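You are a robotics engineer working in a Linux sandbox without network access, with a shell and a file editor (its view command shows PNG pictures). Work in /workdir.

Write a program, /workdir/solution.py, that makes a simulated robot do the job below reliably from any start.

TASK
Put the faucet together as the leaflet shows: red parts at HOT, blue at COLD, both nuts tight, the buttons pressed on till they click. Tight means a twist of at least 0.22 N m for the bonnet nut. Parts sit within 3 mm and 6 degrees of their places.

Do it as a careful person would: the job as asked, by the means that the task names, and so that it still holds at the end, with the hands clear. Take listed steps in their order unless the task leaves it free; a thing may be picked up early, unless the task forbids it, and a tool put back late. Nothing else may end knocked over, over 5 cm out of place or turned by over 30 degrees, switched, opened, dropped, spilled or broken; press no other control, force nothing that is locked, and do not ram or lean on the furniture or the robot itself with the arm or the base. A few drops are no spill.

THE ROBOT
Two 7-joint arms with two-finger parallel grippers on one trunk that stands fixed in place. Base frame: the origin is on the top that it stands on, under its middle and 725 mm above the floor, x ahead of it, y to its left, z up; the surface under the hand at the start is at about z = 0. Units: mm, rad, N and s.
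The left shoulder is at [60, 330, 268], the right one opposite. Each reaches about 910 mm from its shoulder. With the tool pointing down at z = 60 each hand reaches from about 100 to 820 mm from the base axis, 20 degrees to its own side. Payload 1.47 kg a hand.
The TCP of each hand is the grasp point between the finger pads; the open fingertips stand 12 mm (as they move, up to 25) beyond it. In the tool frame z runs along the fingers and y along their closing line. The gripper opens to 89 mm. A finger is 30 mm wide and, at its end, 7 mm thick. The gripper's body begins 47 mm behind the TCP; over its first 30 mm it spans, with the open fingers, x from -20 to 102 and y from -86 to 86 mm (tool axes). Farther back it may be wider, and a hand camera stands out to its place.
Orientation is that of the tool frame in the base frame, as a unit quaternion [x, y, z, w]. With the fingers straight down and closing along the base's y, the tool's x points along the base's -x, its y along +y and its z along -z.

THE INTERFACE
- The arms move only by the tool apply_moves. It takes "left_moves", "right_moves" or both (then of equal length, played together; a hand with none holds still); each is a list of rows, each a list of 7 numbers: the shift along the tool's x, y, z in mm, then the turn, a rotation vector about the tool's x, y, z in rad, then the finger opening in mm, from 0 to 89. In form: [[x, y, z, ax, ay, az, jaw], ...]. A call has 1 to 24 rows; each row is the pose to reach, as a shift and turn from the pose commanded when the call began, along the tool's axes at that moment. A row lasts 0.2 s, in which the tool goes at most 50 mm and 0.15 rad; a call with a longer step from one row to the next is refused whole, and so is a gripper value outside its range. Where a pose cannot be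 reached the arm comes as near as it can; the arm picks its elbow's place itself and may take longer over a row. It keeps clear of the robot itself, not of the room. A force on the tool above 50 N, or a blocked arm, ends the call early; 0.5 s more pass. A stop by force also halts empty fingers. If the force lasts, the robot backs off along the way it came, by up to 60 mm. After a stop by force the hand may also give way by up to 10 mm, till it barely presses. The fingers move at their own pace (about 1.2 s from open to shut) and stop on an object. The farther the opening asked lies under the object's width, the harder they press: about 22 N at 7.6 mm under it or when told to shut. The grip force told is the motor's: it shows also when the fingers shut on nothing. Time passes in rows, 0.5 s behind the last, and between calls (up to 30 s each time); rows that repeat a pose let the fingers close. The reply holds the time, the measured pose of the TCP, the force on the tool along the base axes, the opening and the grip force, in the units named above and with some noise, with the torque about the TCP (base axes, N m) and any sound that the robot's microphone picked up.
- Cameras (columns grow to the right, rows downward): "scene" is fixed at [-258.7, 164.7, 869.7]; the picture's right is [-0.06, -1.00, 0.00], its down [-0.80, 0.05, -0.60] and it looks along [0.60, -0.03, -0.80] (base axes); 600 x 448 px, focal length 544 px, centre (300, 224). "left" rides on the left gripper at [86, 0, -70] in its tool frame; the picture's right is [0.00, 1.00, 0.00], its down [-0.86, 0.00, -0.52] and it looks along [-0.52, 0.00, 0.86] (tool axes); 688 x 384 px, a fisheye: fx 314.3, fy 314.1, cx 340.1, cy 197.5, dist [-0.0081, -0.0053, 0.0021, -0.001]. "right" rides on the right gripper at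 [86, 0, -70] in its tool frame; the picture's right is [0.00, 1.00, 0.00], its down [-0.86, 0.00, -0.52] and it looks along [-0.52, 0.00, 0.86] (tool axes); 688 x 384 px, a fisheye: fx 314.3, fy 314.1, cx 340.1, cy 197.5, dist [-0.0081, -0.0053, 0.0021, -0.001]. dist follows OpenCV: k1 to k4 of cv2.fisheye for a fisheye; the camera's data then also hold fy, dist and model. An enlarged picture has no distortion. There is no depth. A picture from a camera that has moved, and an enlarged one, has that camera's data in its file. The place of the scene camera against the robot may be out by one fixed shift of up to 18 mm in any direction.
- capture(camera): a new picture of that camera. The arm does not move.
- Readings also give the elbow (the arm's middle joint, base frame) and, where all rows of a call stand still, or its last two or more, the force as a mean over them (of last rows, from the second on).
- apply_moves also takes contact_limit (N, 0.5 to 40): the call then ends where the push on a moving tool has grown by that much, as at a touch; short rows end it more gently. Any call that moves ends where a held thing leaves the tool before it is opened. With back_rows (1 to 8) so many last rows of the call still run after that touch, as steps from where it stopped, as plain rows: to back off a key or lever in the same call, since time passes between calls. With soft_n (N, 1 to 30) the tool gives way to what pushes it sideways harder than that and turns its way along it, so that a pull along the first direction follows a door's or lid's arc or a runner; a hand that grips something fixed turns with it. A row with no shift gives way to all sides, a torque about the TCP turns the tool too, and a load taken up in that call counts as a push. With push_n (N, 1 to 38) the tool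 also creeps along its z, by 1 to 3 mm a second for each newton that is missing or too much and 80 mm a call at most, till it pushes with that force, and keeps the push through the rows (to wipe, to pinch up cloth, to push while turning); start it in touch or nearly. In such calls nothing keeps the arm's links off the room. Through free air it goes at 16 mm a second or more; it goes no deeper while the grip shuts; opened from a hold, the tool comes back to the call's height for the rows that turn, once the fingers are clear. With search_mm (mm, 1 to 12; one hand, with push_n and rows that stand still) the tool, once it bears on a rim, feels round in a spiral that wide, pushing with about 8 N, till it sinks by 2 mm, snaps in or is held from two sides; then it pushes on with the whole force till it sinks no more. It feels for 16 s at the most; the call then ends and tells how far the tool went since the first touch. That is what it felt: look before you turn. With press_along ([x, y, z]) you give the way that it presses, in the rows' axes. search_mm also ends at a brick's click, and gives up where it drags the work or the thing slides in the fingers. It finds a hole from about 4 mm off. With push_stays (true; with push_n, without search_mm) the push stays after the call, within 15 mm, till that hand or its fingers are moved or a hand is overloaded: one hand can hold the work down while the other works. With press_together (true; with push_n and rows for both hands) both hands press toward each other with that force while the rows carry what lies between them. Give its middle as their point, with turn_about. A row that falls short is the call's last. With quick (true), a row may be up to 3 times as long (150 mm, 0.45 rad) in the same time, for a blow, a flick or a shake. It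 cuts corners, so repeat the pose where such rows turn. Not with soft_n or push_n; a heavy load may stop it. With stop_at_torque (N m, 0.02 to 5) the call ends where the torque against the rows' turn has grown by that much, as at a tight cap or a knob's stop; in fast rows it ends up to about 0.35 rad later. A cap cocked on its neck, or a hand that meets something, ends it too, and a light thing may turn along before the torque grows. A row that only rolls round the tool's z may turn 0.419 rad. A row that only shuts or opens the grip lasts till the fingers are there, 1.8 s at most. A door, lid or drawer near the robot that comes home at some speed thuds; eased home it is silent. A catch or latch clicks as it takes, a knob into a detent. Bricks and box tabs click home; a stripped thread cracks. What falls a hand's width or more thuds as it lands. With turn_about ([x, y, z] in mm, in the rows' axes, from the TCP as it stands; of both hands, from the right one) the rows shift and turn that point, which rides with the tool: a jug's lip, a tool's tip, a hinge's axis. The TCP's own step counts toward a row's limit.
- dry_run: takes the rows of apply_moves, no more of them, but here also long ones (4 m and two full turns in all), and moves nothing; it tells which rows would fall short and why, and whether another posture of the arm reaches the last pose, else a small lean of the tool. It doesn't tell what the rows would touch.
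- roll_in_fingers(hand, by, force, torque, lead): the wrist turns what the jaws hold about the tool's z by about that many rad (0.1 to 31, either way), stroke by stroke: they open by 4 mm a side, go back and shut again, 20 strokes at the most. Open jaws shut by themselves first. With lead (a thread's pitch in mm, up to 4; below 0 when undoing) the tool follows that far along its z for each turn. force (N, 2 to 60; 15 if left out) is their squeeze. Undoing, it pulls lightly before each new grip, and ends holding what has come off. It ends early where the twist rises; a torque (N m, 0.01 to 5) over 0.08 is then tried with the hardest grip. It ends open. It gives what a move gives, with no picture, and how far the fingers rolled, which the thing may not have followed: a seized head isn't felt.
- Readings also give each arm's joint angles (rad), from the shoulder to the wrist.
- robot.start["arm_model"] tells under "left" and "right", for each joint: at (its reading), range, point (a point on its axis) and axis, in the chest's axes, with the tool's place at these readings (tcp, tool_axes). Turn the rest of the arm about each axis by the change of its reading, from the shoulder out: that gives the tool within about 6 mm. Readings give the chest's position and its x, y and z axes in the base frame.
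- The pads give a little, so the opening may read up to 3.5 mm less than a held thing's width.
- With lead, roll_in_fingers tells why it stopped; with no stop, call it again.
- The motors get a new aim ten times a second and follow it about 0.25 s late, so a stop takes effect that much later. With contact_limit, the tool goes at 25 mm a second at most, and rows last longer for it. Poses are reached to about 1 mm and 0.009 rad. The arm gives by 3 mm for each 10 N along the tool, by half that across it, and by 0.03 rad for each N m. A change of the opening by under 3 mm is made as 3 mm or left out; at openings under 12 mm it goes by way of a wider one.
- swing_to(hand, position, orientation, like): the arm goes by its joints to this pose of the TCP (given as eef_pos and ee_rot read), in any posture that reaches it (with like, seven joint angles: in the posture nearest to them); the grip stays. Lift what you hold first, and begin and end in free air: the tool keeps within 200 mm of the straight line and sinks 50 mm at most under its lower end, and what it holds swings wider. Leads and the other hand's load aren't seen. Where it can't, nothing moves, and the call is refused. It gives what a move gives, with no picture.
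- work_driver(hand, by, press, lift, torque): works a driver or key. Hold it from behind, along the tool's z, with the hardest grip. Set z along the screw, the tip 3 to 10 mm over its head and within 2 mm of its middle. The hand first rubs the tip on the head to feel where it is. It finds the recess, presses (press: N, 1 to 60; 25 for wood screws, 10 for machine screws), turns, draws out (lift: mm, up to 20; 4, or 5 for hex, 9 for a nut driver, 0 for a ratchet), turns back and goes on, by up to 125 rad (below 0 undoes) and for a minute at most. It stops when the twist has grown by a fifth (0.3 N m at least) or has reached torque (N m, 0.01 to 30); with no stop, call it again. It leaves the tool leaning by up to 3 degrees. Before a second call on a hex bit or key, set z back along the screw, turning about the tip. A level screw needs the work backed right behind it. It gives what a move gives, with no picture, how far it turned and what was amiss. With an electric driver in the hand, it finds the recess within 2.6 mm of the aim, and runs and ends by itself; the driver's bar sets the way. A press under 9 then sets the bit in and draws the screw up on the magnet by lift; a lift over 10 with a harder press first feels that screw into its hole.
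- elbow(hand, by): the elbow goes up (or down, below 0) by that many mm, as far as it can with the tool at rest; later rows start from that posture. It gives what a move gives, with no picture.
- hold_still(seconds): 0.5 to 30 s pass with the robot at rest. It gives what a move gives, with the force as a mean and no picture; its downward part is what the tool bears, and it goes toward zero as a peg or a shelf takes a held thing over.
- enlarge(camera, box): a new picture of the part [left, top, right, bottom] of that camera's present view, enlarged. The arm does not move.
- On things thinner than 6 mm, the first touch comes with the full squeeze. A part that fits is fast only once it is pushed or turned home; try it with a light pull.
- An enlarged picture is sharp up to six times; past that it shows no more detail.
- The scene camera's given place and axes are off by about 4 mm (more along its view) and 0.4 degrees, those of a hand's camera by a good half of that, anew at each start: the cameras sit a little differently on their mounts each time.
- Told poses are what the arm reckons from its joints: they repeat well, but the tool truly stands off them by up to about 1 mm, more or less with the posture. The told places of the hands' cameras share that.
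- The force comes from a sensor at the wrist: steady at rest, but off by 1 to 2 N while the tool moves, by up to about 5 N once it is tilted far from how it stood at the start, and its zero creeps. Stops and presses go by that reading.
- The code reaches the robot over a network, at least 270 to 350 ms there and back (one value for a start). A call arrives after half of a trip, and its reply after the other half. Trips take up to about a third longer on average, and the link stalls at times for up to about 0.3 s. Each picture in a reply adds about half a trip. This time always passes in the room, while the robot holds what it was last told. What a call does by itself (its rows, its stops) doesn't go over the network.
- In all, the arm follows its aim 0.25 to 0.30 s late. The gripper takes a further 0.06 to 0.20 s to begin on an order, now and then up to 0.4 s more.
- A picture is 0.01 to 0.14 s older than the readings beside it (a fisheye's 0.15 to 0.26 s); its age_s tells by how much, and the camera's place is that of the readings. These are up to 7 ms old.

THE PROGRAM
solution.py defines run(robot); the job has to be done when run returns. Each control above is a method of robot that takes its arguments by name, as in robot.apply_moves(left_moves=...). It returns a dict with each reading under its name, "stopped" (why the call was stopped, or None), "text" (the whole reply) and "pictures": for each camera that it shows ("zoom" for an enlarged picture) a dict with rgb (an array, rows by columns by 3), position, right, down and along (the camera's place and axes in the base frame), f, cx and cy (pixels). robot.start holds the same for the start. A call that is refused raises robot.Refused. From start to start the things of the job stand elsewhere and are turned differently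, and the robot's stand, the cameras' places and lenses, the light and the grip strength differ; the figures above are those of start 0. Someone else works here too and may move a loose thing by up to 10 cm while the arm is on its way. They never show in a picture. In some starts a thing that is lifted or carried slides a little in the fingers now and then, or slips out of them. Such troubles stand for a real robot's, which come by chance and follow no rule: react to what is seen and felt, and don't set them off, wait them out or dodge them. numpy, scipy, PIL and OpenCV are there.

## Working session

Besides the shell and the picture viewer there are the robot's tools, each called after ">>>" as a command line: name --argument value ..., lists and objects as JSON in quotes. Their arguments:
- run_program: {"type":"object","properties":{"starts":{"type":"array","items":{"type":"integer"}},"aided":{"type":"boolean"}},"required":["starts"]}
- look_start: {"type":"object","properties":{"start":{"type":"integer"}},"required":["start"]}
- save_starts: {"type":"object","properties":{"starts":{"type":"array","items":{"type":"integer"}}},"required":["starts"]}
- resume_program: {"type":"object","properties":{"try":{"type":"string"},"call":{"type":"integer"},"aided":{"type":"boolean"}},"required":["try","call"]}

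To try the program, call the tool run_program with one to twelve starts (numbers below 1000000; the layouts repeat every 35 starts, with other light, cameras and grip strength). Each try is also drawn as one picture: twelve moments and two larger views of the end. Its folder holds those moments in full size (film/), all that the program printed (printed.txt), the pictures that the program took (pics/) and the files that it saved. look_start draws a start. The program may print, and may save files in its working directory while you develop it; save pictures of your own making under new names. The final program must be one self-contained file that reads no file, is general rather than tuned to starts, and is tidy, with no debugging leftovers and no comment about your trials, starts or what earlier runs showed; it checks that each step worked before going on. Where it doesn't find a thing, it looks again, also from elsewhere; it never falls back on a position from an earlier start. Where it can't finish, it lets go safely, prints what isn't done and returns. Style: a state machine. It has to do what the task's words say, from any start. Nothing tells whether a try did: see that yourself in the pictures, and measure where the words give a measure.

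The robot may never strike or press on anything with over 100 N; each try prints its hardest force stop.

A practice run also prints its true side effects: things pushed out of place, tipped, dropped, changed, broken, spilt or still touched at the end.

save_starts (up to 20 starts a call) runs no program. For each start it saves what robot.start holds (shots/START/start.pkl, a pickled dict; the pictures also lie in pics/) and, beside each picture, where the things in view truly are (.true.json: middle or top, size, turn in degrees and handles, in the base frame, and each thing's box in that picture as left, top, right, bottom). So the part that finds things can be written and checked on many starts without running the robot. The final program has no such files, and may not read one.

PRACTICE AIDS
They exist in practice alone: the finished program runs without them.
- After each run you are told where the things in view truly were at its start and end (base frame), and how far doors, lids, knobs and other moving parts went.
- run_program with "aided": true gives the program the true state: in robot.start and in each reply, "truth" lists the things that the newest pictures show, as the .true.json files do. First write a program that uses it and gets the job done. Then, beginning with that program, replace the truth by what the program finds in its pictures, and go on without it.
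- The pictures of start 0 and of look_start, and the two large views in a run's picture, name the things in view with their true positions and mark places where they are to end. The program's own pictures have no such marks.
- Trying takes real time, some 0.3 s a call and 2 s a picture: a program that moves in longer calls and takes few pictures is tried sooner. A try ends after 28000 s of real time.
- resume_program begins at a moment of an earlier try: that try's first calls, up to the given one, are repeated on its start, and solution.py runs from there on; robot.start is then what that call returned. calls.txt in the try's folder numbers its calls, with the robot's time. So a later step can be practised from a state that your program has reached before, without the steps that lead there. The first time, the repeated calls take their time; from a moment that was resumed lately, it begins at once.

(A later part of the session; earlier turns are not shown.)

```bash
cd /workdir/dev; cat p3_survey.py p4_parts.py
```

```text
# --------------------------------------------------------------------------
# Finding things in wide pictures
# --------------------------------------------------------------------------

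CELL = 4.0
GRID_X, GRID_Y = np.arange(-160.0, 1000.0, CELL), np.arange(-760.0, 760.0, CELL)


class Colours:
    """Masks of the job's colours in a view, judged against the grey of the table top."""

    def __init__(self, view, grey=None):
        self.view = view
        rgb = cv2.GaussianBlur(view.rgb.astype(np.float32), (0, 0), 0.6)
        self.grey = table_grey(rgb[::4, ::4]) if grey is None else grey
        tone = self.grey.mean()
        cast = (self.grey - tone) * np.minimum(1, rgb.mean(-1, keepdims=True) / tone)
        self.level = np.maximum(rgb - cast, 0) / tone
        self.hue, self.chroma, self.value = cv2.split(cv2.cvtColor(self.level, cv2.COLOR_RGB2HSV))
        hue, chroma, value = self.hue, self.chroma, self.value
        self.red = ((hue < 14) | (hue > 335)) & (chroma > 0.42) & (value > 0.4)
        self.blue = (hue > 200) & (hue < 250) & (chroma > 0.42) & (value > 0.4)
        self.brass = (hue > 20) & (hue < 70) & (value > 0.45) & (
            (chroma > 0.55) | ((chroma > 0.25) & (hue > 45) & (value > 2)))
        self.white = (chroma < 0.25) & (value > 1.55)
        self.wood = (hue > 20) & (hue < 60) & (chroma > 0.2) & (value > 1.3)
        self.light = value > 1.55
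        self.table = (chroma < 0.3) & (value < 1.55)
        self.seen = cv2.erode(cv2.dilate((value > 0.42).astype(np.uint8), np.ones((9, 9))), np.ones((17, 17))) > 0


def table_grey(rgb):
    pixels = rgb.reshape(-1, 3).astype(np.float32)
    top, low = pixels.max(1), pixels.min(1)
    plain = pixels[(low > 24) & (top < 150) & (top - low < 0.3 * top)]
    return np.median(plain, 0).astype(np.float32) if len(plain) > 50 else np.full(3, 85, np.float32)


def plan_view(looks, mask, z, blend=np.nanmean):
    """A map of the level z: in how many of the views a mask holds there; nan where none sees."""
    points = np.dstack([*np.meshgrid(GRID_X, GRID_Y, indexing="ij"), np.full((len(GRID_X), len(GRID_Y)), z)])
    layers = []
    for look in looks:
        pixels = look.view.project(points)
        layer = sample(mask(look).astype(np.float32), pixels)
        layer[~(look.view.shows(pixels) & (sample(look.seen.astype(np.uint8), pixels) > 0))] = np.nan
        layers.append(layer)
    layers = np.array(layers)
    unseen = np.isnan(layers).all(0)
    layers[:, unseen] = 0
    return np.where(unseen, np.nan, blend(layers, axis=0))


def best_placing(terms, yaws, extent, allowed=None):
    """The score, place and yaw at which a pattern suits the maps best.

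    Each term is (map, zone, weight); zone(x, y) tells which points of the thing's
    own frame belong to it."""
    steps = np.arange(-int(extent / CELL), int(extent / CELL) + 1) * CELL
    dx, dy = np.meshgrid(steps, steps, indexing="ij")
    maps = [np.nan_to_num(chart, nan=0.4).astype(np.float32) for chart, _, _ in terms]
    best = (-np.inf, None, None)
    for yaw in yaws:
        x, y = dx * math.cos(yaw) + dy * math.sin(yaw), dy * math.cos(yaw) - dx * math.sin(yaw)
        score = 0.0
        for chart, (_, zone, weight) in zip(maps, terms):
            kernel = zone(x, y).astype(np.float32)
            score = score + weight * cv2.filter2D(chart, -1, kernel / kernel.sum(), borderType=cv2.BORDER_CONSTANT)
        if allowed is not None:
            score = np.where(allowed, score, -np.inf)
        i, j = np.unravel_index(np.argmax(score), score.shape)
        if score[i, j] > best[0]:
            best = (float(score[i, j]), np.array([GRID_X[i], GRID_Y[j], 0.0]), yaw)
    return best


def find_placing(terms, yaws, extent, allowed=None):
    step = yaws[1] - yaws[0]
    _, _, yaw = best_placing(terms, yaws, extent, allowed)
    score, place, yaw = best_placing(terms, yaw + step * np.linspace(-0.75, 0.75, 7), extent, allowed)
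    return score, Frame(place, yaw)


def within(x, y, half, middle=(0.0, 0.0), grow=0.0):
    return (np.abs(x - middle[0]) < half[0] + grow) & (np.abs(y - middle[1]) < half[1] + grow)


def near(point, radius):
    return np.hypot(GRID_X[:, None] - point[0], GRID_Y[None, :] - point[1]) < radius


def find_faucet(looks):
    """The faucet's frame and the side (1 or -1, along its y) that is labelled HOT."""
    light = plan_view(looks, lambda c: c.light, BOARD_TOP)
    labels = {colour: plan_view(looks, mask, BOARD_TOP) for colour, mask in (
        ("red", lambda c: c.light & (c.level[..., 0] > 1.2 * c.level[..., 1]) & ((c.hue < 20) | (c.hue > 320))),
        ("blue", lambda c: c.level[..., 2] > 1.08 * c.level[..., 0]))}
    seats = plan_view(looks, lambda c: c.brass, SEAT_TOP)

    def board(x, y, grow):
        return within(x, y, BOARD_HALF, BOARD_MIDDLE, grow)

    score, frame = find_placing([
        (light, lambda x, y: board(x, y, 0) & ~board(x, y, -16), 1.0),
        (light, lambda x, y: board(x, y, 16) & ~board(x, y, 0), -1.0),
        (light, lambda x, y: board(x, y, 0), 0.5),
        (seats, lambda x, y: np.abs(np.hypot(x, np.abs(y) - SEAT_OFFSET) - 13) < 4, 0.5),
    ], around(45), 175)
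    if score < 1.0:
        return None
    evidence = 0.0
    for side in (1, -1):
        x, y = frame.local_grid()
        zone = within(x, y, LABEL_HALF, (LABEL_AHEAD, side * SEAT_OFFSET))
        evidence += side * np.nansum((labels["red"] - labels["blue"])[zone])
    return frame, 1 if evidence > 0 else -1


def find_block(looks, allowed):
    light = plan_view(looks, lambda c: c.light, BLOCK_TOP)
    wood = plan_view(looks, lambda c: c.wood, BLOCK_TOP, np.nanmax)

    def block(x, y, grow):
        return within(x, y, BLOCK_HALF, grow=grow)

    score, frame = find_placing([
        (wood, lambda x, y: block(x, y, 0), 0.3),
        (light, lambda x, y: block(x, y, 0), 0.5),
        (light, lambda x, y: block(x, y, 0) & ~block(x, y, -12), 0.5),
        (light, lambda x, y: block(x, y, 14) & ~block(x, y, 0), -1.0),
        (light, lambda x, y: np.hypot(np.abs(x) - BLOCK_HOLE[0], y - BLOCK_HOLE[1]) < 9, -0.3),
    ], around(45), 110, allowed)
    return frame if score > 0.6 else None


def find_leaflet(looks, faucet):
    """The frame of the leaflet's stand; its x points the way that the page faces."""
    light = plan_view(looks, lambda c: ~c.table, 0.0, np.nanmin)
    depth, half = LEAFLET_HALF

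    def front(x, y, grow):
        return within(x, y, (depth / 2, half), (depth / 2, 0), grow)

    x, y = faucet.local_grid()
    score, frame = find_placing([
        (light, lambda x, y: front(x, y, 0) & (x > depth - 20), 1.0),
        (light, lambda x, y: front(x, y, 16) & (x > depth) & (np.abs(y) < half), -1.0),
        (light, lambda x, y: front(x, y, 0) & (np.abs(y) > half - 24), 0.5),
        (light, lambda x, y: front(x, y, 24) & (np.abs(y) > half), -0.5),
    ], faucet.yaw + np.radians(np.arange(-48, 49, 6)), 270, (x < -100) & (np.hypot(x, y) < 520))
    return frame if score > 0.6 else None


# --------------------------------------------------------------------------
# The parts' shapes. A part's frame has its origin in the middle of its foot and z along its axis.
# --------------------------------------------------------------------------

def lathe(*profile, sides=28):
    """Points of a convex body of revolution, from (radius, z) pairs."""
    return np.vstack([circle(radius, z, around(sides)) for radius, z in profile])


def cuboid(low, high):
    return np.array([[x, y, z] for x in (low[0], high[0]) for y in (low[1], high[1])
                     for z in (low[2], high[2])], float)


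def square(half, z):
    return circle(half * math.sqrt(2), z, around(4) + QUARTER / 2)


def handle_arms():
    level = turn([0.0, QUARTER, 0.0])
    pieces = (lathe((4.8, 9), (4.8, 17), sides=12), lathe((4.8, 17), (6.9, 21), (6.9, 25.2), (3.4, 28), sides=12))
    return [("white", (piece @ level.T + 15.0 * UP) @ spin(yaw).T) for yaw in around(4) for piece in pieces]


class Shape:
    """Convex pieces as (colour, points), and flat faces as (colour, points, 1 or -1 for the side that shows).

    Rests are the ways in which it can lie, as (tilt, turn about its own axis); period is the
    turn after which it looks the same, 0 if it is round."""

    def __init__(self, pieces, faces=(), rests=(), period=0.0):
        self.pieces, self.faces, self.period = pieces, faces, period
        self.rests = [(0.0, 0.0)] + [tuple(np.radians(rest)) for rest in rests]
        self.points = np.vstack([points for _, points in pieces])
        self.height = self.points[:, 2].max()
        self.radius = np.hypot(self.points[:, 0], self.points[:, 1]).max()
        self.middle = self.height / 2 * UP
        self.size = np.linalg.norm(self.points - self.middle, axis=1).max()

    def resting(self, axes, place):
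        """Its pose with these axes and its middle over the place, on the level of that place."""
        offset = axes @ self.middle
        return Pose(place - at_height(offset, (self.points @ axes[2]).min()), axes)


ROD_PIECES = [("metal", lathe((2.1, 0), (2.1, 62), sides=12)),
              ("metal", lathe((2.1, 62), (6.3, 68), (6.9, 72), (6.9, 77), (4.9, 80)))]
SHAPES = {
    "cartridge": Shape(
        [("white", lathe((9.0, 0), (10.0, 1.5), (10.0, 20.5))),
         ("white", lathe((10.0, 20.5), (10.0, 24))),
         ("paint", cuboid((-3, 10, 20.5), (3, 13.7, 24))),
         ("paint", cuboid((-3, -13.7, 20.5), (3, -10, 24))),
         ("paint", lathe((13.9, 24), (13.9, 26.8))),
         ("paint", lathe((9.6, 26.8), (9.6, 38.5), (8.6, 39.5))),
         ("brass", np.vstack([square(4, 39.5), square(4, 66.5), square(3, 69)]))],
        [("brass", square(3, 69), 1)],
        [(102, 0), (102, 90), (81, 0), (81, 90)], math.pi),
    "nut": Shape(
        [("brass", lathe((19.3, 0), (19.2, 11.5), (19.0, 14.3)))],
        [("brass", lathe((18.7, 14.4)), 1), ("hole", lathe((10.5, 14.4)), 1), ("any", lathe((16.0, 0)), -1)],
        [(180, 0), (90, 0)]),
    "handle": Shape(
        [("white", lathe((12.0, 0), (11.9, 23.5), (11.3, 24)))] + handle_arms(),
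        [("hole", square(4.3, 24), 1), ("hole", square(4.3, 0), -1)],
        [(180, 0), (51, 45)], QUARTER),
    "button": Shape(
        [("paint", lathe((9.5, 0), (9.5, 5), (9.1, 9.8), (7.3, 12)))],
        [("any", lathe((5.5, 12)), 1)],
        [(180, 0), (90, 0)]),
    "rod": Shape(ROD_PIECES, rests=[(86, 0)]),
    "rod in sleeve": Shape([("brass", lathe((6.0, 19), (6.0, 35)))] + [("metal", lathe((2.1, 35), (2.1, 62)))] + ROD_PIECES[1:]),
}


# --------------------------------------------------------------------------
# Fitting a shape to an enlarged picture: first by its areas of colour, then by its edges
# --------------------------------------------------------------------------

def fill_hull(canvas, pixels, value):
    hull = cv2.convexHull(np.round(np.clip(pixels, -2000, 4000) * 16).astype(np.int32))
    cv2.fillConvexPoly(canvas, hull, value, cv2.LINE_8, 4)


def render(shape, pose, view):
    """The pieces and faces that show, from far to near, and a picture of their numbers (from 1)."""
    eye = pose.local(view.position)

    def depth(piece):
        middle = piece[1].mean(0)
        return round(abs(middle[2] - eye[2]), 1), np.linalg.norm(middle - eye)

    layers = sorted(shape.pieces, key=depth, reverse=True)
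    layers += [(colour, points) for colour, points, side in shape.faces if side * (eye[2] - points[0, 2]) > 0]
    canvas = np.zeros(view.rgb.shape[:2], np.uint8)
    for number, (_, points) in enumerate(layers, 1):
        fill_hull(canvas, view.project(pose.world(points)), number)
    return layers, canvas


def ramp(values, middle, width):
    return np.clip((values - middle) / width, -1, 1)


def evidence(view, paint, hidden):
    """For each colour of the shapes, how much each pixel speaks for it (1) or against it (-1)."""
    colours = Colours(view, table_grey(view.rgb[~hidden]))
    red, green, blue = cv2.split(colours.level)
    value = colours.value
    warmth = (red - blue) / (red + 0.15)
    glare = np.minimum(ramp(value, 2.4, 0.4), ramp(green - blue, 0.2 * value, 0.1))
    white = np.minimum(np.maximum(ramp(value, 1.3, 0.3), -0.6), -ramp(colours.chroma, 0.33, 0.1))
    brass = np.maximum(np.minimum(ramp(warmth, 0.42, 0.12), ramp(green - blue, 0.2 * (red - blue), 0.05)), glare)
    tint = (red - 1.3 * np.maximum(green, blue)) / (red + 0.15) if paint == "red" else (
        (blue - 0.5 * (red + green)) / (blue + 0.15) - 0.1)
    maps = {"white": white, "brass": brass, "paint": ramp(tint, 0.15, 0.1), "hole": -0.5 * np.maximum(white, brass),
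            "metal": 0.5 * ramp(np.abs(np.log(value + 0.05)), 0.3, 0.15), "any": np.full_like(value, 0.3)}
    return {name: np.where(hidden & (value < 0.5), 0, chart).astype(np.float32) for name, chart in maps.items()}


def match_areas(shape, pose, view, maps, normal, reach):
    """The best score and pose when the part slides by up to reach in the plane with that normal."""
    middle = pose.world(shape.middle)
    layers, canvas = render(shape, pose, view)
    left, top, width, height = cv2.boundingRect(canvas)
    if width == 0:
        return -np.inf, pose
    names = np.array([""] + [colour for colour, _ in layers])[canvas[top:top + height, left:left + width]]
    pad = max(1, int(reach * view.scale(middle)))
    score = 0.0
    for colour in {colour for colour, _ in layers}:
        area = np.pad(maps[colour], pad)[top:top + height + 2 * pad, left:left + width + 2 * pad]
        score = score + cv2.matchTemplate(area, (names == colour).astype(np.float32), cv2.TM_CCORR)
    row, column = np.unravel_index(np.argmax(score), score.shape)
    ray = view.rays(view.project(middle) + [column - pad, row - pad])
    found = view.position + ray * ((middle - view.position) @ normal) / (ray @ normal)
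    return score[row, column] / view.scale(middle) ** 2, pose.moved(found - middle)


def area_quality(shape, pose, view, maps):
    """How well the colours fill the part's outline, and whether they end there (both at most 1)."""
    layers, canvas = render(shape, pose, view)
    names = np.array([""] + [colour for colour, _ in layers])[canvas]
    colours = {colour for colour, _ in shape.pieces}
    inside = np.concatenate([maps[colour][names == colour] for colour in colours])
    gap = cv2.distanceTransform((canvas == 0).astype(np.uint8), cv2.DIST_L2, 3) / view.scale(pose.origin)
    around_it = np.max([maps[colour] for colour in colours], 0)[(gap > 1.5) & (gap < 5)]
    if not len(inside) or not len(around_it):
        return -1.0, -1.0
    return inside.sum() / (np.abs(inside).sum() + 0.1 * len(inside)), 1 - 2 * np.mean(around_it > 0.3)


def outline(shape, pose, view):
    """Points on the part's visible edges, with the edges' outward normals in the picture."""
    layers, canvas = render(shape, pose, view)
    names = np.array([""] + [colour for colour, _ in layers])
    spacing = max(3.0, 0.7 * view.scale(pose.origin))
    found, normals = [], []
    for number, (colour, points) in enumerate(layers, 1):
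        world = pose.world(points)
        pixels = view.project(world)
        corners = cv2.convexHull(pixels.astype(np.float32), returnPoints=False).ravel()
        ring = np.append(corners, corners[0])
        length = np.append(0, np.cumsum(np.linalg.norm(np.diff(pixels[ring], axis=0), axis=1)))
        marks = np.arange(spacing / 2, length[-1], spacing)
        if colour == "any" and points[0, 2] > 0 or not len(marks):
            continue
        side = np.searchsorted(length, marks) - 1
        share = ((marks - length[side]) / (length[side + 1] - length[side]))[:, None]
        spots = world[ring[side]] * (1 - share) + world[ring[side + 1]] * share
        outward = unit((pixels[ring[side + 1]] - pixels[ring[side]])[:, ::-1] * [1, -1])
        at = view.project(spots)
        within_it, beyond = (canvas[tuple(np.clip(np.round(at + step * outward), 0, view.size - 1).astype(int).T[::-1])]
                             for step in (-2, 2))
        shows = view.shows(at, 8) & (within_it == number) & (beyond < number)
        if number <= len(shape.pieces):
            shows &= names[beyond] != colour
        found.append(spots[shows])
        normals.append(outward[shows])
    return np.vstack(found), np.vstack(normals)


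def match_edges(shape, pose, view, freedoms, visible=None, span=2.0):
    """The pose at which the part's edges lie on the picture's, and the share of them that do.

    Each freedom is (shift, turn about the part's middle) of the size that is to be expected."""
    image = np.log(cv2.GaussianBlur(view.rgb.astype(np.float32), (0, 0), 1.2) + 14)
    freedoms = np.array(freedoms, float)
    total, support = np.zeros(len(freedoms)), 0.0
    for reach in (span, 0.5 * span, 0.8):
        points, normals = outline(shape, pose, view)
        if visible is not None:
            keep = visible(points)
            points, normals = points[keep], normals[keep]
        if len(points) < 20:
            return pose, 0.0
        middle = pose.world(shape.middle)
        scale, pixels = view.scale(middle), view.project(points)
        steps = np.arange(-reach - 0.2, reach + 0.21, 0.1)
        profile = sample(image, pixels[:, None] + normals[:, None] * steps[:, None] * scale)
        slope = np.linalg.norm(profile[:, 4:] - profile[:, :-4], axis=2)
        peaks = np.where(slope >= ndimage.maximum_filter1d(slope, 5, axis=1), slope, 0)
        peaks[:, [0, -1]] = 0
        strength = np.clip(peaks - 0.06, 0, 0.5)
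        motion = np.column_stack([
            np.sum((view.project(points + 0.01 * (free[:3] + np.cross(free[3:], points - middle))) - pixels) * normals, 1)
            for free in freedoms]) / (0.01 * scale)
        change = np.zeros(len(freedoms))
        for blur in np.geomspace(0.6 * reach, 0.25, 14):
            pull = strength * np.exp(-0.5 * ((steps[2:-2] - (motion @ change)[:, None]) / blur) ** 2)
            weight = pull.sum(1)
            target = pull @ steps[2:-2] / (weight + 1e-9)
            trust = weight / (weight + 0.08)
            change = np.linalg.solve(motion.T @ (motion * trust[:, None]) + np.eye(len(freedoms)),
                                     motion.T @ (trust * target) - total)
        total += change
        step = change @ freedoms
        pose, support = pose.turned(step[3:], middle).moved(step[:3]), float(np.mean(weight > 0.03))
    return pose, support


class Match:
    """A shape's place in a picture, with how well its colours, its surroundings and its edges agree."""

    def __init__(self, shape, pose, support, view, maps):
        self.pose, self.support = pose, support
        self.filled, self.alone = area_quality(shape, pose, view, maps)
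        self.score = self.filled + self.support + 0.5 * self.alone

    def credible(self, shape):
        return self.support > 0.45 and self.filled > 0.2 and (self.alone > 0.2 or shape.pieces[-1][0] == "metal")

    def __str__(self):  #dev
        return "[%s tilt %.0f yaw %.1f sup %.2f fill %.2f alone %.2f]" % (self.pose.origin.round(1), math.degrees(self.pose.tilt()), math.degrees(bearing(self.pose.axes[:, 0])), self.support, self.filled, self.alone)  #dev


def freedom(shift=(0, 0, 0), rotation=(0, 0, 0)):
    return np.concatenate([shift, rotation])


def shrunk(view, paint, hidden):
    small = view.reduced(4)
    return small, evidence(small, paint, cv2.resize(hidden, tuple(small.size.tolist())) > 0)


def fit_resting(shape, paint, view, hidden, place, rests, reach):
    """The best match of a part that rests near the place, on the level of that place."""
    small, maps = shrunk(view, paint, hidden)
    matches = []
    for tilt, roll in rests:
        span = shape.period if math.sin(tilt) < 0.01 else 2 * math.pi
        yaws = np.arange(0, span + 1e-6, math.radians(15))[:-1] if span else [0.0]
        lying = turn([0.0, tilt, 0.0]) @ spin(roll)
        trials = [match_areas(shape, shape.resting(spin(yaw) @ lying, place), small, maps, UP, reach) for yaw in yaws]
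        pose = max(trials, key=lambda trial: trial[0])[1]
        trials = [match_areas(shape, pose.turned(change * UP, pose.world(shape.middle)), small, maps, UP, 4)
                  for change in (np.radians([-10, -5, 0, 5, 10]) if span else [0.0])]
        matches.append((*max(trials, key=lambda trial: trial[0]), bool(span)))
    best = max(area for area, _, _ in matches)
    results = []
    for area, pose, turns in matches:
        if area >= best - 0.25 * abs(best):
            free = [freedom((2, 0, 0)), freedom((0, 2, 0)), freedom(rotation=(0, 0, 0.2 * turns))]
            pose, support = match_edges(shape, pose, view, free, lambda points: sample(hidden, view.project(points)) == 0)
            results.append(Match(shape, pose, support, small, maps))
    return max(results, key=lambda match: match.score)


def fit_held(shape, paint, view, hidden, tool, width, expected):
    """The match of a part in the fingers, and whether it has slid from the expected pose."""
    small, maps = shrunk(view, paint, hidden)
    across, closing, along = tool.axes.T

    def visible(points):
        return (np.abs(tool.local(points)[:, 1]) < width / 2 - 0.5) | (sample(hidden, view.project(points)) == 0)

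    def refine(pose, free):
        free = free + [freedom(0.6 * closing), freedom(rotation=0.05 * (shape.period == QUARTER) * pose.axes[:, 2])]
        return Match(shape, *match_edges(shape, pose, view, free, visible), small, maps)

    steady = refine(expected, [freedom(1.5 * across), freedom(0.2 * along)])
    middle = expected.world(shape.middle)
    trials = [match_areas(shape, expected.turned(tilt * closing, middle).moved(depth * along), small, maps, along, 12)
              for tilt in np.radians(np.arange(-30, 31, 5)) for depth in np.arange(-6, 16, 3)]
    trials.sort(key=lambda trial: -trial[0])
    free = [freedom(3 * across), freedom(3 * along), freedom(rotation=0.1 * closing)]
    slid = max((refine(pose, free) for pose in [steady.pose] + [pose for _, pose in trials[:4]]),
               key=lambda match: match.score)
    note("held", "steady", steady, (steady.pose.world(shape.middle) - middle) @ tool.axes, "slid", slid, (slid.pose.world(shape.middle) - middle) @ tool.axes, np.degrees(rotvec(slid.pose.axes @ expected.axes.T) @ tool.axes))  #dev
    return (slid, True) if slid.score > steady.score + 0.15 else (steady, False)


def fit_placed(shape, paint, view, hidden, expected):
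    """The match of a part that is thought to sit at its place, or somewhat above it."""
    small, maps = shrunk(view, paint, hidden)
    free = [freedom((0.2, 0, 0)), freedom((0, 0.2, 0)), freedom((0, 0, 2)),
            freedom(rotation=(0, 0, 0.1 * bool(shape.period)))]
    return max((Match(shape, *match_edges(shape, expected.moved(rise * UP), view, free), small, maps)
                for rise in (0, 3.5, 7)), key=lambda match: match.score)


LETTERS = {
    "red": lambda right, up: (np.abs(right) < 4) & (np.abs(up) < 4.8) & ((np.abs(right) > 2) | (np.abs(up) < 0.9)),
    "blue": lambda right, up: (np.abs(np.hypot(right * 1.1, up) - 4) < 1) & ((right < 0) | (np.abs(up) > 1.7)),
}


def read_letter(view, top, paint):
    """The yaw from which the letter on a button's top reads upright, or None if it shows no letter."""
    x, y = np.meshgrid(*[np.arange(-6.5, 6.6, 0.25)] * 2)
    x, y = x[np.hypot(x, y) < 6.5], y[np.hypot(x, y) < 6.5]
    rgb = sample(view.rgb.astype(np.float32), view.project(top + np.column_stack([x, y, 0 * x])))
    pale = rgb.min(1) / (rgb.max(1) + 8)
    yaws = around(180)
    fits = [np.corrcoef(pale, LETTERS[paint](y * math.cos(yaw) - x * math.sin(yaw),
                                              -x * math.cos(yaw) - y * math.sin(yaw)))[0, 1] for yaw in yaws]
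    note("letter", paint, max(fits), np.degrees(yaws[np.argmax(fits)]))  #dev
    return yaws[np.argmax(fits)] if max(fits) > 0.5 else None


def find_bore(view, guess, yaw):
    """The middle of a seat's dark opening near the guess, or None."""
    rgb = cv2.GaussianBlur(view.rgb.astype(np.float32), (0, 0), 1.0)
    glow = np.sqrt(np.maximum(rgb[..., 0] - 0.5 * rgb[..., 2], 0) + 6)
    angles = around(90)
    spokes = circle(1.0, 0.0, yaw + angles[np.abs(np.sin(angles)) > 0.4])
    steps = np.arange(-11, 11.1, 0.5)
    middles = guess + np.dstack([*np.meshgrid(steps, steps), np.zeros((len(steps), len(steps)))]).reshape(-1, 3)
    inner, outer = (sample(glow, view.project(middles[:, None] + r * spokes)) for r in (SEAT_BORE - 1, SEAT_BORE + 1))
    middle = middles[np.argmax(np.minimum(outer - inner, 4).mean(1))]
    radii = SEAT_BORE + np.arange(-1.5, 1.51, 0.1)
    for _ in range(2):
        slope = np.gradient(sample(glow, view.project(middle + spokes[:, None] * radii[:, None])), axis=1)
        peak = np.maximum(slope - 0.6 * slope.max(1, keepdims=True), 0) + 1e-9
        edge = peak @ radii / peak.sum(1)
        fit = least_squares(lambda p: spokes[:, :2] @ p[:2] + p[2] - edge, [0, 0, SEAT_BORE], loss="cauchy", f_scale=0.1)
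        middle = middle + [fit.x[0], fit.x[1], 0]
    note("bore", fit.x[2], np.mean(np.abs(fit.fun) < 0.3))  #dev
    return middle if np.mean(np.abs(fit.fun) < 0.3) > 0.55 and abs(fit.x[2] - SEAT_BORE) < 0.8 else None
```

```bash
cd /workdir/dev; cat p5_room.py p6_arm.py p7_bench.py
```

```text
# --------------------------------------------------------------------------
# What stands in the way, and the room that the hand needs
# --------------------------------------------------------------------------

class Solid:
    """An upright box with rounded corners; its +x face may lean back by that many mm."""

    def __init__(self, frame, middle, half, top, rounding=0.0, bottom=-1000.0, lean=0.0):
        self.frame = Frame(frame.world([*middle, 0.0]), frame.yaw)
        self.half, self.top, self.rounding, self.bottom, self.lean = half, top, rounding, bottom, lean

    def corners(self):
        rim = np.clip(circle(math.sqrt(2), 0.0, around(32))[:, :2], -1, 1) * self.half
        rim = rim + circle(self.rounding, 0.0, around(32))[:, :2]
        upper = np.column_stack([np.minimum(rim[:, 0], self.half[0] + self.rounding - self.lean), rim[:, 1]])
        return self.frame.world(np.vstack([np.column_stack([ring, np.full(32, z)])
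                                           for ring, z in ((rim, max(self.bottom, 0.0)), (upper, self.top))]))


def column(place, radius, top, bottom=-1000.0):
    return Solid(Frame(at_height(place, 0), 0), (0, 0), (0, 0), top, radius, bottom)


class Room:
    def __init__(self, solids):
        self.solids = solids
        self.table = np.array([[*s.frame.origin[:2], math.cos(s.frame.yaw), math.sin(s.frame.yaw), *s.half,
                                s.rounding, s.top, s.bottom, s.lean / s.top] for s in solids], np.float32).T

    def distances(self, points):
        """From each point to the nearest solid; below 0 inside one."""
        middle_x, middle_y, cos, sin, half_x, half_y, rounding, top, bottom, lean = self.table
        x, y, z = np.asarray(points, np.float32).T[:, :, None]
        x, y = (x - middle_x) * cos + (y - middle_y) * sin, (y - middle_y) * cos - (x - middle_x) * sin
        out_x, out_y = np.maximum((x + lean * z - half_x) / np.hypot(1, lean), -x - half_x), np.abs(y) - half_y
        level = beyond(out_x, out_y) - rounding
        return beyond(level, np.maximum(z - top, bottom - z)).min(1)

    def shade(self, view):
        """The pixels of a view that the solids cover."""
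        canvas = np.zeros(view.rgb.shape[:2], np.uint8)
        for solid in self.solids:
            corners = solid.corners()
            corners = corners[unit(corners - view.position) @ view.axes[:, 2] > 0.05]
            if len(corners) > 2:
                fill_hull(canvas, view.project(corners), 1)
        return canvas > 0


def beyond(a, b):
    return np.hypot(np.maximum(a, 0), np.maximum(b, 0)) + np.minimum(np.maximum(a, b), 0)


BASE = Frame((0, 0, 0), 0)
TRUNK = [column((0, 0), 52, 66), Solid(BASE, (-14, 0), (98, 30), 103, bottom=78),
         Solid(BASE, (-100, 0), (132, 0), 900, rounding=22, lean=243)]


def faucet_solids(faucet):
    solids = [Solid(faucet, (0, 0), (27, 81), 53), column(faucet.world([ROD_BEHIND, 0, 0]), 7.5, TUBE_TOP + 1)]
    solids += [Solid(faucet, (middle, 0), (half, 4), top, 6.5, bottom) for middle, half, top, bottom in (
        (4, 4, 97, 0), (23, 3, 106, 70), (48, 11, 115, 84), (86, 16, 124, 85))]
    for side in (1, -1):
        seat = faucet.world([0, side * SEAT_OFFSET, 0])
        solids += [column(seat, 21, 70), column(seat, 16, SEAT_TOP + 1)]
    return solids


def lattice(low, high, step):
    """Points on the faces of a box."""
    points = np.stack(np.meshgrid(*[np.linspace(a, b, math.ceil((b - a) / step) + 1) for a, b in zip(low, high)]), -1)
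    points = points.reshape(-1, 3)
    return points[np.any((points == low) | (points == high), axis=1)]


HAND_BODY = np.vstack([
    lattice((-20, -52, -100), (27, 52, -47), 18), lattice((-34, -55, -160), (34, 55, -100), 34),
    lattice((-54, -22, -122), (-29, 22, -82), 22), lattice((45, -24, -115), (109, 24, -50), 17),
    lathe((48, -160), (48, -210), (48, -260), sides=10)])
LINK_RADIUS = 58.0


def tip_depth(width):
    """How far the fingertips stand beyond the TCP."""
    return float(np.interp(width, (0, 8, 20, 38, 60, 89), (24.3, 24.9, 25.1, 24.2, 20.9, 12.3)))


def finger_pieces(width):
    """Both fingers as convex pieces in the tool's frame."""
    inner, tip = width / 2, tip_depth(width)
    knuckle = np.array([0.0, np.interp(width, (20, 46, 89), (61, 72, 86)), -np.interp(width, (20, 46, 89), (47, 54, 72))])
    pivot = np.array([0.0, inner + 22, tip - 42])
    link = np.vstack([np.linspace(pivot, knuckle, 5) + [x, 0, 0] for x in (-10, 10)] + [cuboid((-10, inner + 7, -47), (10, 30 + inner, -47))])
    pieces = [lattice((-15, inner, tip - 50), (15, inner + 7, tip), 10),
              lattice((-10, inner + 7, tip - 45), (10, inner + 15, tip - 9), 12), link]
    return pieces + [piece * [1, -1, 1] for piece in pieces]


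@functools.lru_cache(maxsize=64)
def hand_points(width):
    return np.vstack(finger_pieces(width) + [HAND_BODY])


# --------------------------------------------------------------------------
# An arm with its gripper and camera
# --------------------------------------------------------------------------

class Setback(Exception):
    """A step went otherwise than planned."""


class Dropped(Setback):
    """The part has left the fingers."""


class Arm:
    def __init__(self, robot, name, sign):
        self.robot, self.name, self.sign = robot, name, sign
        self.chain = Chain(robot.start["arm_model"][name], np.array(robot.start["chest position"], float), sign)
        self.held = self.in_hand = self.held_width = self.faucet = None
        self.parked = False
        self.heard = ""
        self.read(robot.start)
        self.aim, self.jaw = self.tool, self.width
        self.lens = robot.start["pictures"][name]
        self.mount = self.tool.inverse().carrying(Pose(self.lens["position"], camera_axes(self.lens)))
        self.mount_error = np.zeros(6)

    def read(self, reply):
        self.tool = Pose(reply[f"{self.name}_eef_pos"], Rotation.from_quat(reply[f"{self.name}_ee_rot"]).as_matrix())
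        self.joints = np.array(reply[f"{self.name}_joint angles"], float)
        self.width = float(reply[f"{self.name}_width"])
        self.heard += " ".join(line for line in reply.get("text", "").splitlines() if line.startswith("heard"))
        log_reply(self, reply)  #dev

    def arrive(self, reply, goal):
        """Takes in the reply to a move; tells whether the tool got there."""
        self.read(reply)
        self.parked = False
        there = not reply["stopped"] and goal is not None and np.linalg.norm(self.tool.origin - goal.origin) < 4 and (
            np.linalg.norm(rotvec(goal.axes.T @ self.tool.axes)) < 0.05)
        self.aim = goal if there else self.tool
        if self.held and self.jaw == 0 and self.width < 0.6 * self.held_width:
            raise Dropped(f"the {self.held} left the fingers")
        return there

    def swing(self, goal, joints):
        note("swing", self.name, goal.origin, np.degrees([yaw_of(goal.axes), math.pi - goal.tilt()]))  #dev
        reply = self.robot.swing_to(hand=self.name, position=goal.origin.tolist(), like=joints.tolist(),
                                    orientation=Rotation.from_matrix(goal.axes).as_quat().tolist())
        if not self.arrive(reply, goal):
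            raise Setback(f"the {self.name} arm's swing ended short: {reply['stopped']}")

    def rows(self, poses):
        back = self.aim.inverse()
        return [[*step.origin.tolist(), *rotvec(step.axes).tolist(), float(self.jaw)]
                for step in map(back.carrying, poses)]

    def follow(self, poses, **options):
        """Goes through the poses; tells whether it reached the last."""
        while poses:
            part, poses = poses[:24], poses[24:]
            note("move", self.name, part[-1].origin, self.jaw, options)  #dev
            reply = self.robot.apply_moves(**{f"{self.name}_moves": self.rows(part)}, **options)
            if not self.arrive(reply, None if "push_n" in options else part[-1]):
                return False
        return True

    def way(self, goal, step=30.0, start=None):
        """Poses along the straight line to the goal."""
        start = start or self.aim
        shift, rotation = goal.origin - start.origin, rotvec(goal.axes @ start.axes.T)
        count = max(1, math.ceil(max(np.linalg.norm(shift) / step, np.linalg.norm(rotation) / 0.12)))
        return [start.turned(rotation * k / count, start.origin).moved(shift * k / count) for k in range(1, count + 1)]

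    def go(self, goal, step=30.0, **options):
        return self.follow(self.way(goal, step), **options)

    def grip(self, jaw):
        if jaw == 0 or abs(jaw - self.width) >= 3:
            self.jaw = jaw
            self.follow([self.aim])

    def let_go(self):
        self.held = None
        self.grip(max(self.width + PLAY, 22.0))

    def push(self, force, rows=3, **options):
        """Presses straight down."""
        if self.aim.axes[2, 2] > -0.99:
            options["press_along"] = (-self.aim.axes[2]).tolist()
        self.follow([self.aim] * rows, push_n=force, **options)

    def screw(self, by, torque):
        """Turns what lies between the jaws along its thread; tells how far it went and whether the twist rose."""
        reply = self.robot.roll_in_fingers(hand=self.name, by=by, force=20, torque=torque, lead=math.copysign(THREAD_LEAD, by))
        self.held = None
        self.arrive(reply, None)
        self.jaw = self.width
        rolled = re.search(r"fingers rolled: (-?[\d.]+)", reply["text"])
        return float(rolled.group(1)) if rolled else 0.0, "twist" in (reply["stopped"] or "")

    def posture(self, goal):
        return self.chain.posture(goal.origin, goal.axes)

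    def links(self, joints):
        """The middles of balls that fill the arm, and the tool's pose."""
        points, axes, tcp, tool_axes = self.chain.forward(joints)
        inward = -self.sign * axes[1]
        balls = [np.linspace(points[1] + 60 * inward, points[2], 4), np.linspace(points[3], points[4], 7),
                 points[3] + np.outer((40, -40), axes[3]), points[5] + np.outer((30, -30), axes[5])]
        return np.vstack(balls), Pose(tcp, tool_axes)

    def clearance(self, room, joints, width, load=None):
        """The least gap between the room's solids and the arm, the hand or the points of its load."""
        balls, tool = self.links(joints)
        points = hand_points(round(width))
        gaps = room.distances(np.vstack([balls, tool.world(points if load is None else np.vstack([points, load]))]))
        return min(gaps[:len(balls)].min() - LINK_RADIUS, gaps[len(balls):].min())

    def load(self):
        return self.in_hand.world(self.held.kind.shape.points[::3]) if self.held else None

    def solids(self, joints):
        balls, tool = self.links(joints)
        balls = np.vstack([balls, tool.world([[0, 0, -20], [0, 0, -100], [0, 0, -200], [60, 0, -90]])])
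        return [column(ball, LINK_RADIUS, ball[2] + LINK_RADIUS, ball[2] - LINK_RADIUS) for ball in balls]

    def foot(self):
        return column(self.chain.shoulder, 64, 200)

    def view(self, picture):
        return corrected_view(picture, self.tool.axes, self.mount_error)

    def capture(self):
        return self.view(self.robot.capture(camera=self.name)["pictures"][self.name])

    def enlarge(self, point, half):
        """A picture of the surroundings of a point."""
        camera = self.tool.carrying(self.mount)
        wide = View(self.lens, camera.origin, camera.axes)
        reach = int(np.clip(half * wide.scale(point), 24, 190))
        x, y = np.clip(wide.project(point), reach, wide.size - reach).astype(int).tolist()
        picture = self.robot.enlarge(camera=self.name, box=[x - reach, y - reach, x + reach, y + reach])["pictures"]["zoom"]
        log_zoom(self, picture, point)  #dev
        return picture

    def zoom(self, point, half):
        """An enlarged view, and the mask of the fingers in it."""
        view = self.view(self.enlarge(point, half))
        return view, self.fingers_in(view)

    def fingers_in(self, view):
        canvas = np.zeros(view.rgb.shape[:2], np.uint8)
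        for piece in finger_pieces(self.width):
            fill_hull(canvas, view.project(self.tool.world(piece)), 1)
        return cv2.dilate(canvas, np.ones((7, 7)))


def corrected_view(picture, tool_axes, error):
    """The view of a camera that sits off its told place by a shift and a turn in the tool's axes."""
    return View(picture, picture["position"] + tool_axes @ error[:3], turn(tool_axes @ error[3:6]) @ camera_axes(picture))


def calibrate(sightings, faucet):
    """The camera's mounting error and the faucet's frame that suit the sightings of the seats, or None."""
    def misses(values):
        frame = Frame([*values[6:8], 0.0], values[8])
        found = []
        for picture, tool_axes, side, pixel in sightings:
            view, seat = corrected_view(picture, tool_axes, values), frame.world([0, side * SEAT_OFFSET, SEAT_TOP])
            found.extend((view.project(seat) - pixel) / view.scale(seat) / 0.2)
        return np.concatenate([found, values[:3] / 2.5, values[3:6] / 0.005])

    fit = least_squares(misses, [0] * 6 + [*faucet.origin[:2], faucet.yaw], loss="soft_l1",
                        x_scale=[1] * 3 + [0.005] * 3 + [1, 1, 0.01])
    note("calibrate", fit.x[:3], fit.x[3:6] * 1000, fit.x[6:8], np.degrees(fit.x[8]), 0.2 * fit.fun[:-6])  #dev
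    agreeing = np.sum(np.linalg.norm(fit.fun[:-6].reshape(-1, 2), axis=1) < 3)
    return (fit.x[:6], Frame([*fit.x[6:8], 0.0], fit.x[8])) if agreeing >= 7 else None


# --------------------------------------------------------------------------
# What is known of the bench
# --------------------------------------------------------------------------

class Kind:
    """How a kind of part is gripped, and the heights of its foot on the way to its place.

    grip and floor are heights on the part: the pads' middle, and the lowest place for the fingertips.
    It enters at entry, comes to rest at rest and ends at home, turned by one of spins against the faucet.
    There the fingertips can feel its top when they are open by straddle."""

    def __init__(self, name, count, grip, floor, entry, rest, home, spins, straddle):
        self.name, self.shape, self.count, self.grip, self.floor = name, SHAPES[name], count, grip, floor
        self.entry, self.rest, self.home, self.spins, self.straddle = entry, rest, home, spins, straddle
        self.gripped = self.shape.points if name == "handle" else self.shape.pieces[-1][1]


STEM_TOP = 125.0
CARTRIDGE = Kind("cartridge", 2, 60, 42, SEAT_TOP, 56.2, 56.2, (QUARTER, -QUARTER), 0)
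NUT = Kind("nut", 2, 7, 2, STEM_TOP, 76.8, 72.0, around(4), 27)
HANDLE = Kind("handle", 2, 15, 2, STEM_TOP, 96.0, 96.0, around(4), 15)
BUTTON = Kind("button", 2, 6, 2, STEM_TOP, 120.8, 120.0, around(24), 0)
ROD = Kind("rod", 1, 76, 45, TUBE_TOP, 56.0, 56.0, around(12), 0)
KINDS = (CARTRIDGE, NUT, HANDLE, BUTTON, ROD)


class Part:
    def __init__(self, kind, paint, pose, level=0.0, sleeved=False):
        self.kind, self.paint, self.pose, self.level = kind, paint, pose, level
        self.looks = SHAPES["rod in sleeve"] if sleeved else kind.shape
        self.lettered = self.has_room = False

    def __str__(self):
        return f"{self.paint or ''} {self.kind.name}".strip()

    def middle(self):
        return self.pose.world(self.kind.shape.middle)

    def upright(self):
        return self.pose.tilt() < 0.2

    def level_axis(self):
        """Whether it stands on its foot or on its head."""
        return math.sin(self.pose.tilt()) < 0.2

    def solids(self, margin):
        pieces = [self.pose.world(points) for _, points in self.kind.shape.pieces]
        if self.kind is HANDLE and self.level_axis():
            frame, top = Frame(at_height(self.pose.origin, 0), bearing(self.pose.axes[:, 0])), np.vstack(pieces)[:, 2].max()
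            return [Solid(frame, (0, 0), half, top + 1, radius + margin)
                    for half, radius in (((0, 0), 12), ((22, 0), 7), ((0, 22), 7))]
        return [column(p.mean(0), np.linalg.norm((p - p.mean(0))[:, :2], axis=1).max() + margin, p[:, 2].max() + 1)
                for p in ([np.vstack(pieces)] if self.kind is HANDLE else pieces[-3:])]


class Step:
    """One part to be put in place, on the HOT or COLD side or (the rod) between them."""

    def __init__(self, kind, side, label):
        self.kind, self.side, self.label = kind, side, label
        self.paint = {"HOT": "red", "COLD": "blue"}[label] if kind in (CARTRIDGE, BUTTON) else None
        self.setbacks, self.shunned = 0, []

    def __str__(self):
        return f"{self.paint or ''} {self.kind.name} at {self.label}".strip()

    def place(self, faucet, z):
        return faucet.world([0 if self.side else ROD_BEHIND, self.side * SEAT_OFFSET, z])

    def result(self, faucet):
        return Part(self.kind, self.paint, Pose(self.place(faucet, self.kind.home), faucet.axes))

    def takes(self, part):
        return part.kind is self.kind and part.paint == self.paint


class Bench:
    def __init__(self, faucet, leaflet, block, looks):
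        self.faucet, self.leaflet, self.block = faucet, leaflet, block
        self.loose, self.placed, self.strangers = [], [], []
        self.rod_in_sleeve = True
        self.back = faucet.local(leaflet.world([[-LEAFLET_HALF[0], side * LEAFLET_HALF[1], 0] for side in (1, -1)]))[:, 0].min()
        self.points = np.dstack([*np.meshgrid(GRID_X, GRID_Y, indexing="ij"), np.zeros((len(GRID_X), len(GRID_Y)))])
        table = plan_view(looks, lambda look: look.table, 0.0, np.nanmax)
        gaps = Room(self.furniture() + self.wall()).distances(self.points.reshape(-1, 3)).reshape(table.shape)
        self.bare = (table > 0.5) & (gaps > 0)
        self.unseen = self.open_ground()

    def open_ground(self):
        return (self.faucet.local_grid()[0] > self.back) & (GRID_X[:, None] > -60)

    def board(self):
        return Solid(self.faucet, BOARD_MIDDLE, np.add(BOARD_HALF, 1), BOARD_TOP)

    def wooden(self):
        return [self.board(), Solid(self.block, (0, 0), np.add(BLOCK_HALF, 4), BLOCK_TOP)]

    def stand(self):
        return Solid(self.leaflet, (0, 0), np.add(LEAFLET_HALF, 12), LEAFLET_TOP + 10, lean=LEAFLET_LEAN)

    def wall(self):
        return [Solid(self.faucet, (self.back - 1000, 0), (1000, 3000), 3000)]

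    def furniture(self):
        return TRUNK + self.wooden() + [self.stand()] + faucet_solids(self.faucet)

    def solids(self):
        sleeve = [column(self.block.world([*BLOCK_ROD, 0]), 12, 41)]
        placed = [solid for part in self.placed for solid in part.solids(0.5)]
        return self.furniture() + self.wall() + sleeve + self.strangers + placed

    def levels(self, view, pixel):
        """The places at which a thing at this pixel may lie: on the table, the board or the block."""
        tops = [Room([solid]) for solid in self.wooden()]
        places = [at_height(view.on_level(pixel, level + 10), level) for level in (0.0, BOARD_TOP, BLOCK_TOP)]
        found = [place for place, top in zip(places[1:], tops) if top.distances([place - 5 * UP])[0] < 0]
        return found + [places[0]] * bool(Room(self.wooden()).distances([places[0]])[0] > -15)

    def note_rod(self):
        looks = SHAPES["rod in sleeve"]
        pose = looks.resting(np.eye(3), self.block.world([*BLOCK_ROD, BLOCK_TOP]))
        self.loose.append(Part(ROD, None, pose, BLOCK_TOP, sleeved=True))

    def lacks(self):
        return [kind for kind in KINDS if sum(part.kind is kind for part in self.loose + self.placed) < kind.count]

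    def note_stranger(self, view, pixel):
        """Keeps the hand away from a thing of unknown height that shows at a pixel."""
        if Room(self.furniture()).distances([view.on_level(pixel, 0.0)])[0] > 50 and len(self.strangers) < 24:
            self.strangers += [column(view.on_level(pixel, z), 35, z + 25) for z in (40, 105, 170)]

    def free_places(self, room, shoulder, hint):
        """Bare spots of the table within easy reach, the roomiest and nearest to the hint first."""
        spots = self.points[::5, ::5][ndimage.binary_erosion(self.bare, iterations=12)[::5, ::5]]
        gaps = np.minimum(room.distances(spots + 5 * UP), room.distances(spots + 90 * UP))
        cost = 0.5 * np.linalg.norm(spots[:, :2] - hint[:2], axis=1) + 5 * np.maximum(110 - gaps, 0)
        cost += 3 * np.maximum(np.abs(np.linalg.norm(spots[:, :2] - shoulder[:2], axis=1) - 460) - 110, 0)
        cost += 3 * np.maximum(200 - spots[:, 0], 0)
        places = []
        for spot in spots[np.argsort(cost)]:
            if len(places) < 8 and all(apart(spot, place) > 70 for place in places):
                places.append(spot)
        return places

    def spot(self, look, feet):
        """Pixels of blobs that may be loose parts, each with the (kind, paint) that it could be and its area."""
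        view = look.view
        never = Room(TRUNK + feet + [self.stand()]).shade(view)
        faucet = Room(faucet_solids(self.faucet) + [s for part in self.placed for s in part.solids(3)] + [
            Solid(self.faucet, (LABEL_AHEAD, side * SEAT_OFFSET), np.add(LABEL_HALF, 4), BOARD_TOP, bottom=BOARD_TOP)
            for side in (1, -1)] + [column(self.block.world([*BLOCK_ROD, 0]), 16, 85, BLOCK_TOP)]).shade(view)
        wood = cv2.dilate(Room(self.wooden()).shade(view).astype(np.uint8), np.ones((5, 5))) > 0
        calm = cv2.medianBlur(np.clip(80 * look.value, 0, 255).astype(np.uint8), 31) / 80
        odd = (np.abs(look.value - calm) > 0.3 * calm) & look.seen & ~wood
        classes = [(look.red, 50, [(CARTRIDGE, "red"), (BUTTON, "red")]),
                   (look.blue, 50, [(CARTRIDGE, "blue"), (BUTTON, "blue")]),
                   (look.brass, 200, [(NUT, None)]),
                   (look.white & ~wood, 200, [(HANDLE, None), (NUT, None)])]
        if not self.rod_in_sleeve:
            classes.append((odd, 40, [(ROD, None)]))
        blobs = []
        for mask, least, kinds in classes:
            mask = cv2.morphologyEx((mask & ~never & ~faucet).astype(np.uint8), cv2.MORPH_CLOSE, np.ones((5, 5)))
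            count, _, stats, pixels = cv2.connectedComponentsWithStats(mask)
            for (_, _, width, height, area), pixel in zip(stats[1:], pixels[1:]):
                place = view.on_level(pixel, 10.0)
                scale = view.scale(place)
                if (least < area / scale ** 2 < 6000 and max(width, height) / scale < 120 and view.shows(pixel, 8)
                        and view.rays(pixel)[2] < -0.55 and self.faucet.local(place)[0] > self.back):
                    blobs.append((pixel, kinds, area / scale ** 2))
        pixels = view.project(self.points)
        shown = sample((look.seen & ~never & ~faucet & ~wood).astype(np.uint8), pixels) > 0
        self.unseen &= ~(shown & view.shows(pixels, 20) & (unit(self.points - view.position)[..., 2] < -0.65))
        return blobs

    def knows(self, view, pixel):
        for part in self.loose:
            ends = view.project(part.pose.world(np.linspace(0, part.kind.shape.height, 6)[:, None] * UP))
            if np.linalg.norm(ends - pixel, axis=1).min() < (part.kind.shape.radius + 7) * view.scale(part.pose.origin):
                return True
        return False

    def next_sight(self, hint, spread):
        """The middle of the likeliest ground that hasn't been seen, or None."""
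        weight = np.exp(-np.sum((self.points[..., :2] - hint[:2]) ** 2, -1) / spread ** 2) + 0.01 * near(self.faucet.origin, 600)
        gain = ndimage.gaussian_filter(self.unseen * weight, 15) * self.unseen
        if gain.max() < 0.002:
            return None
        place = self.points[np.unravel_index(np.argmax(gain), gain.shape)]
        self.unseen &= ~near(place, 40)
        return place
```

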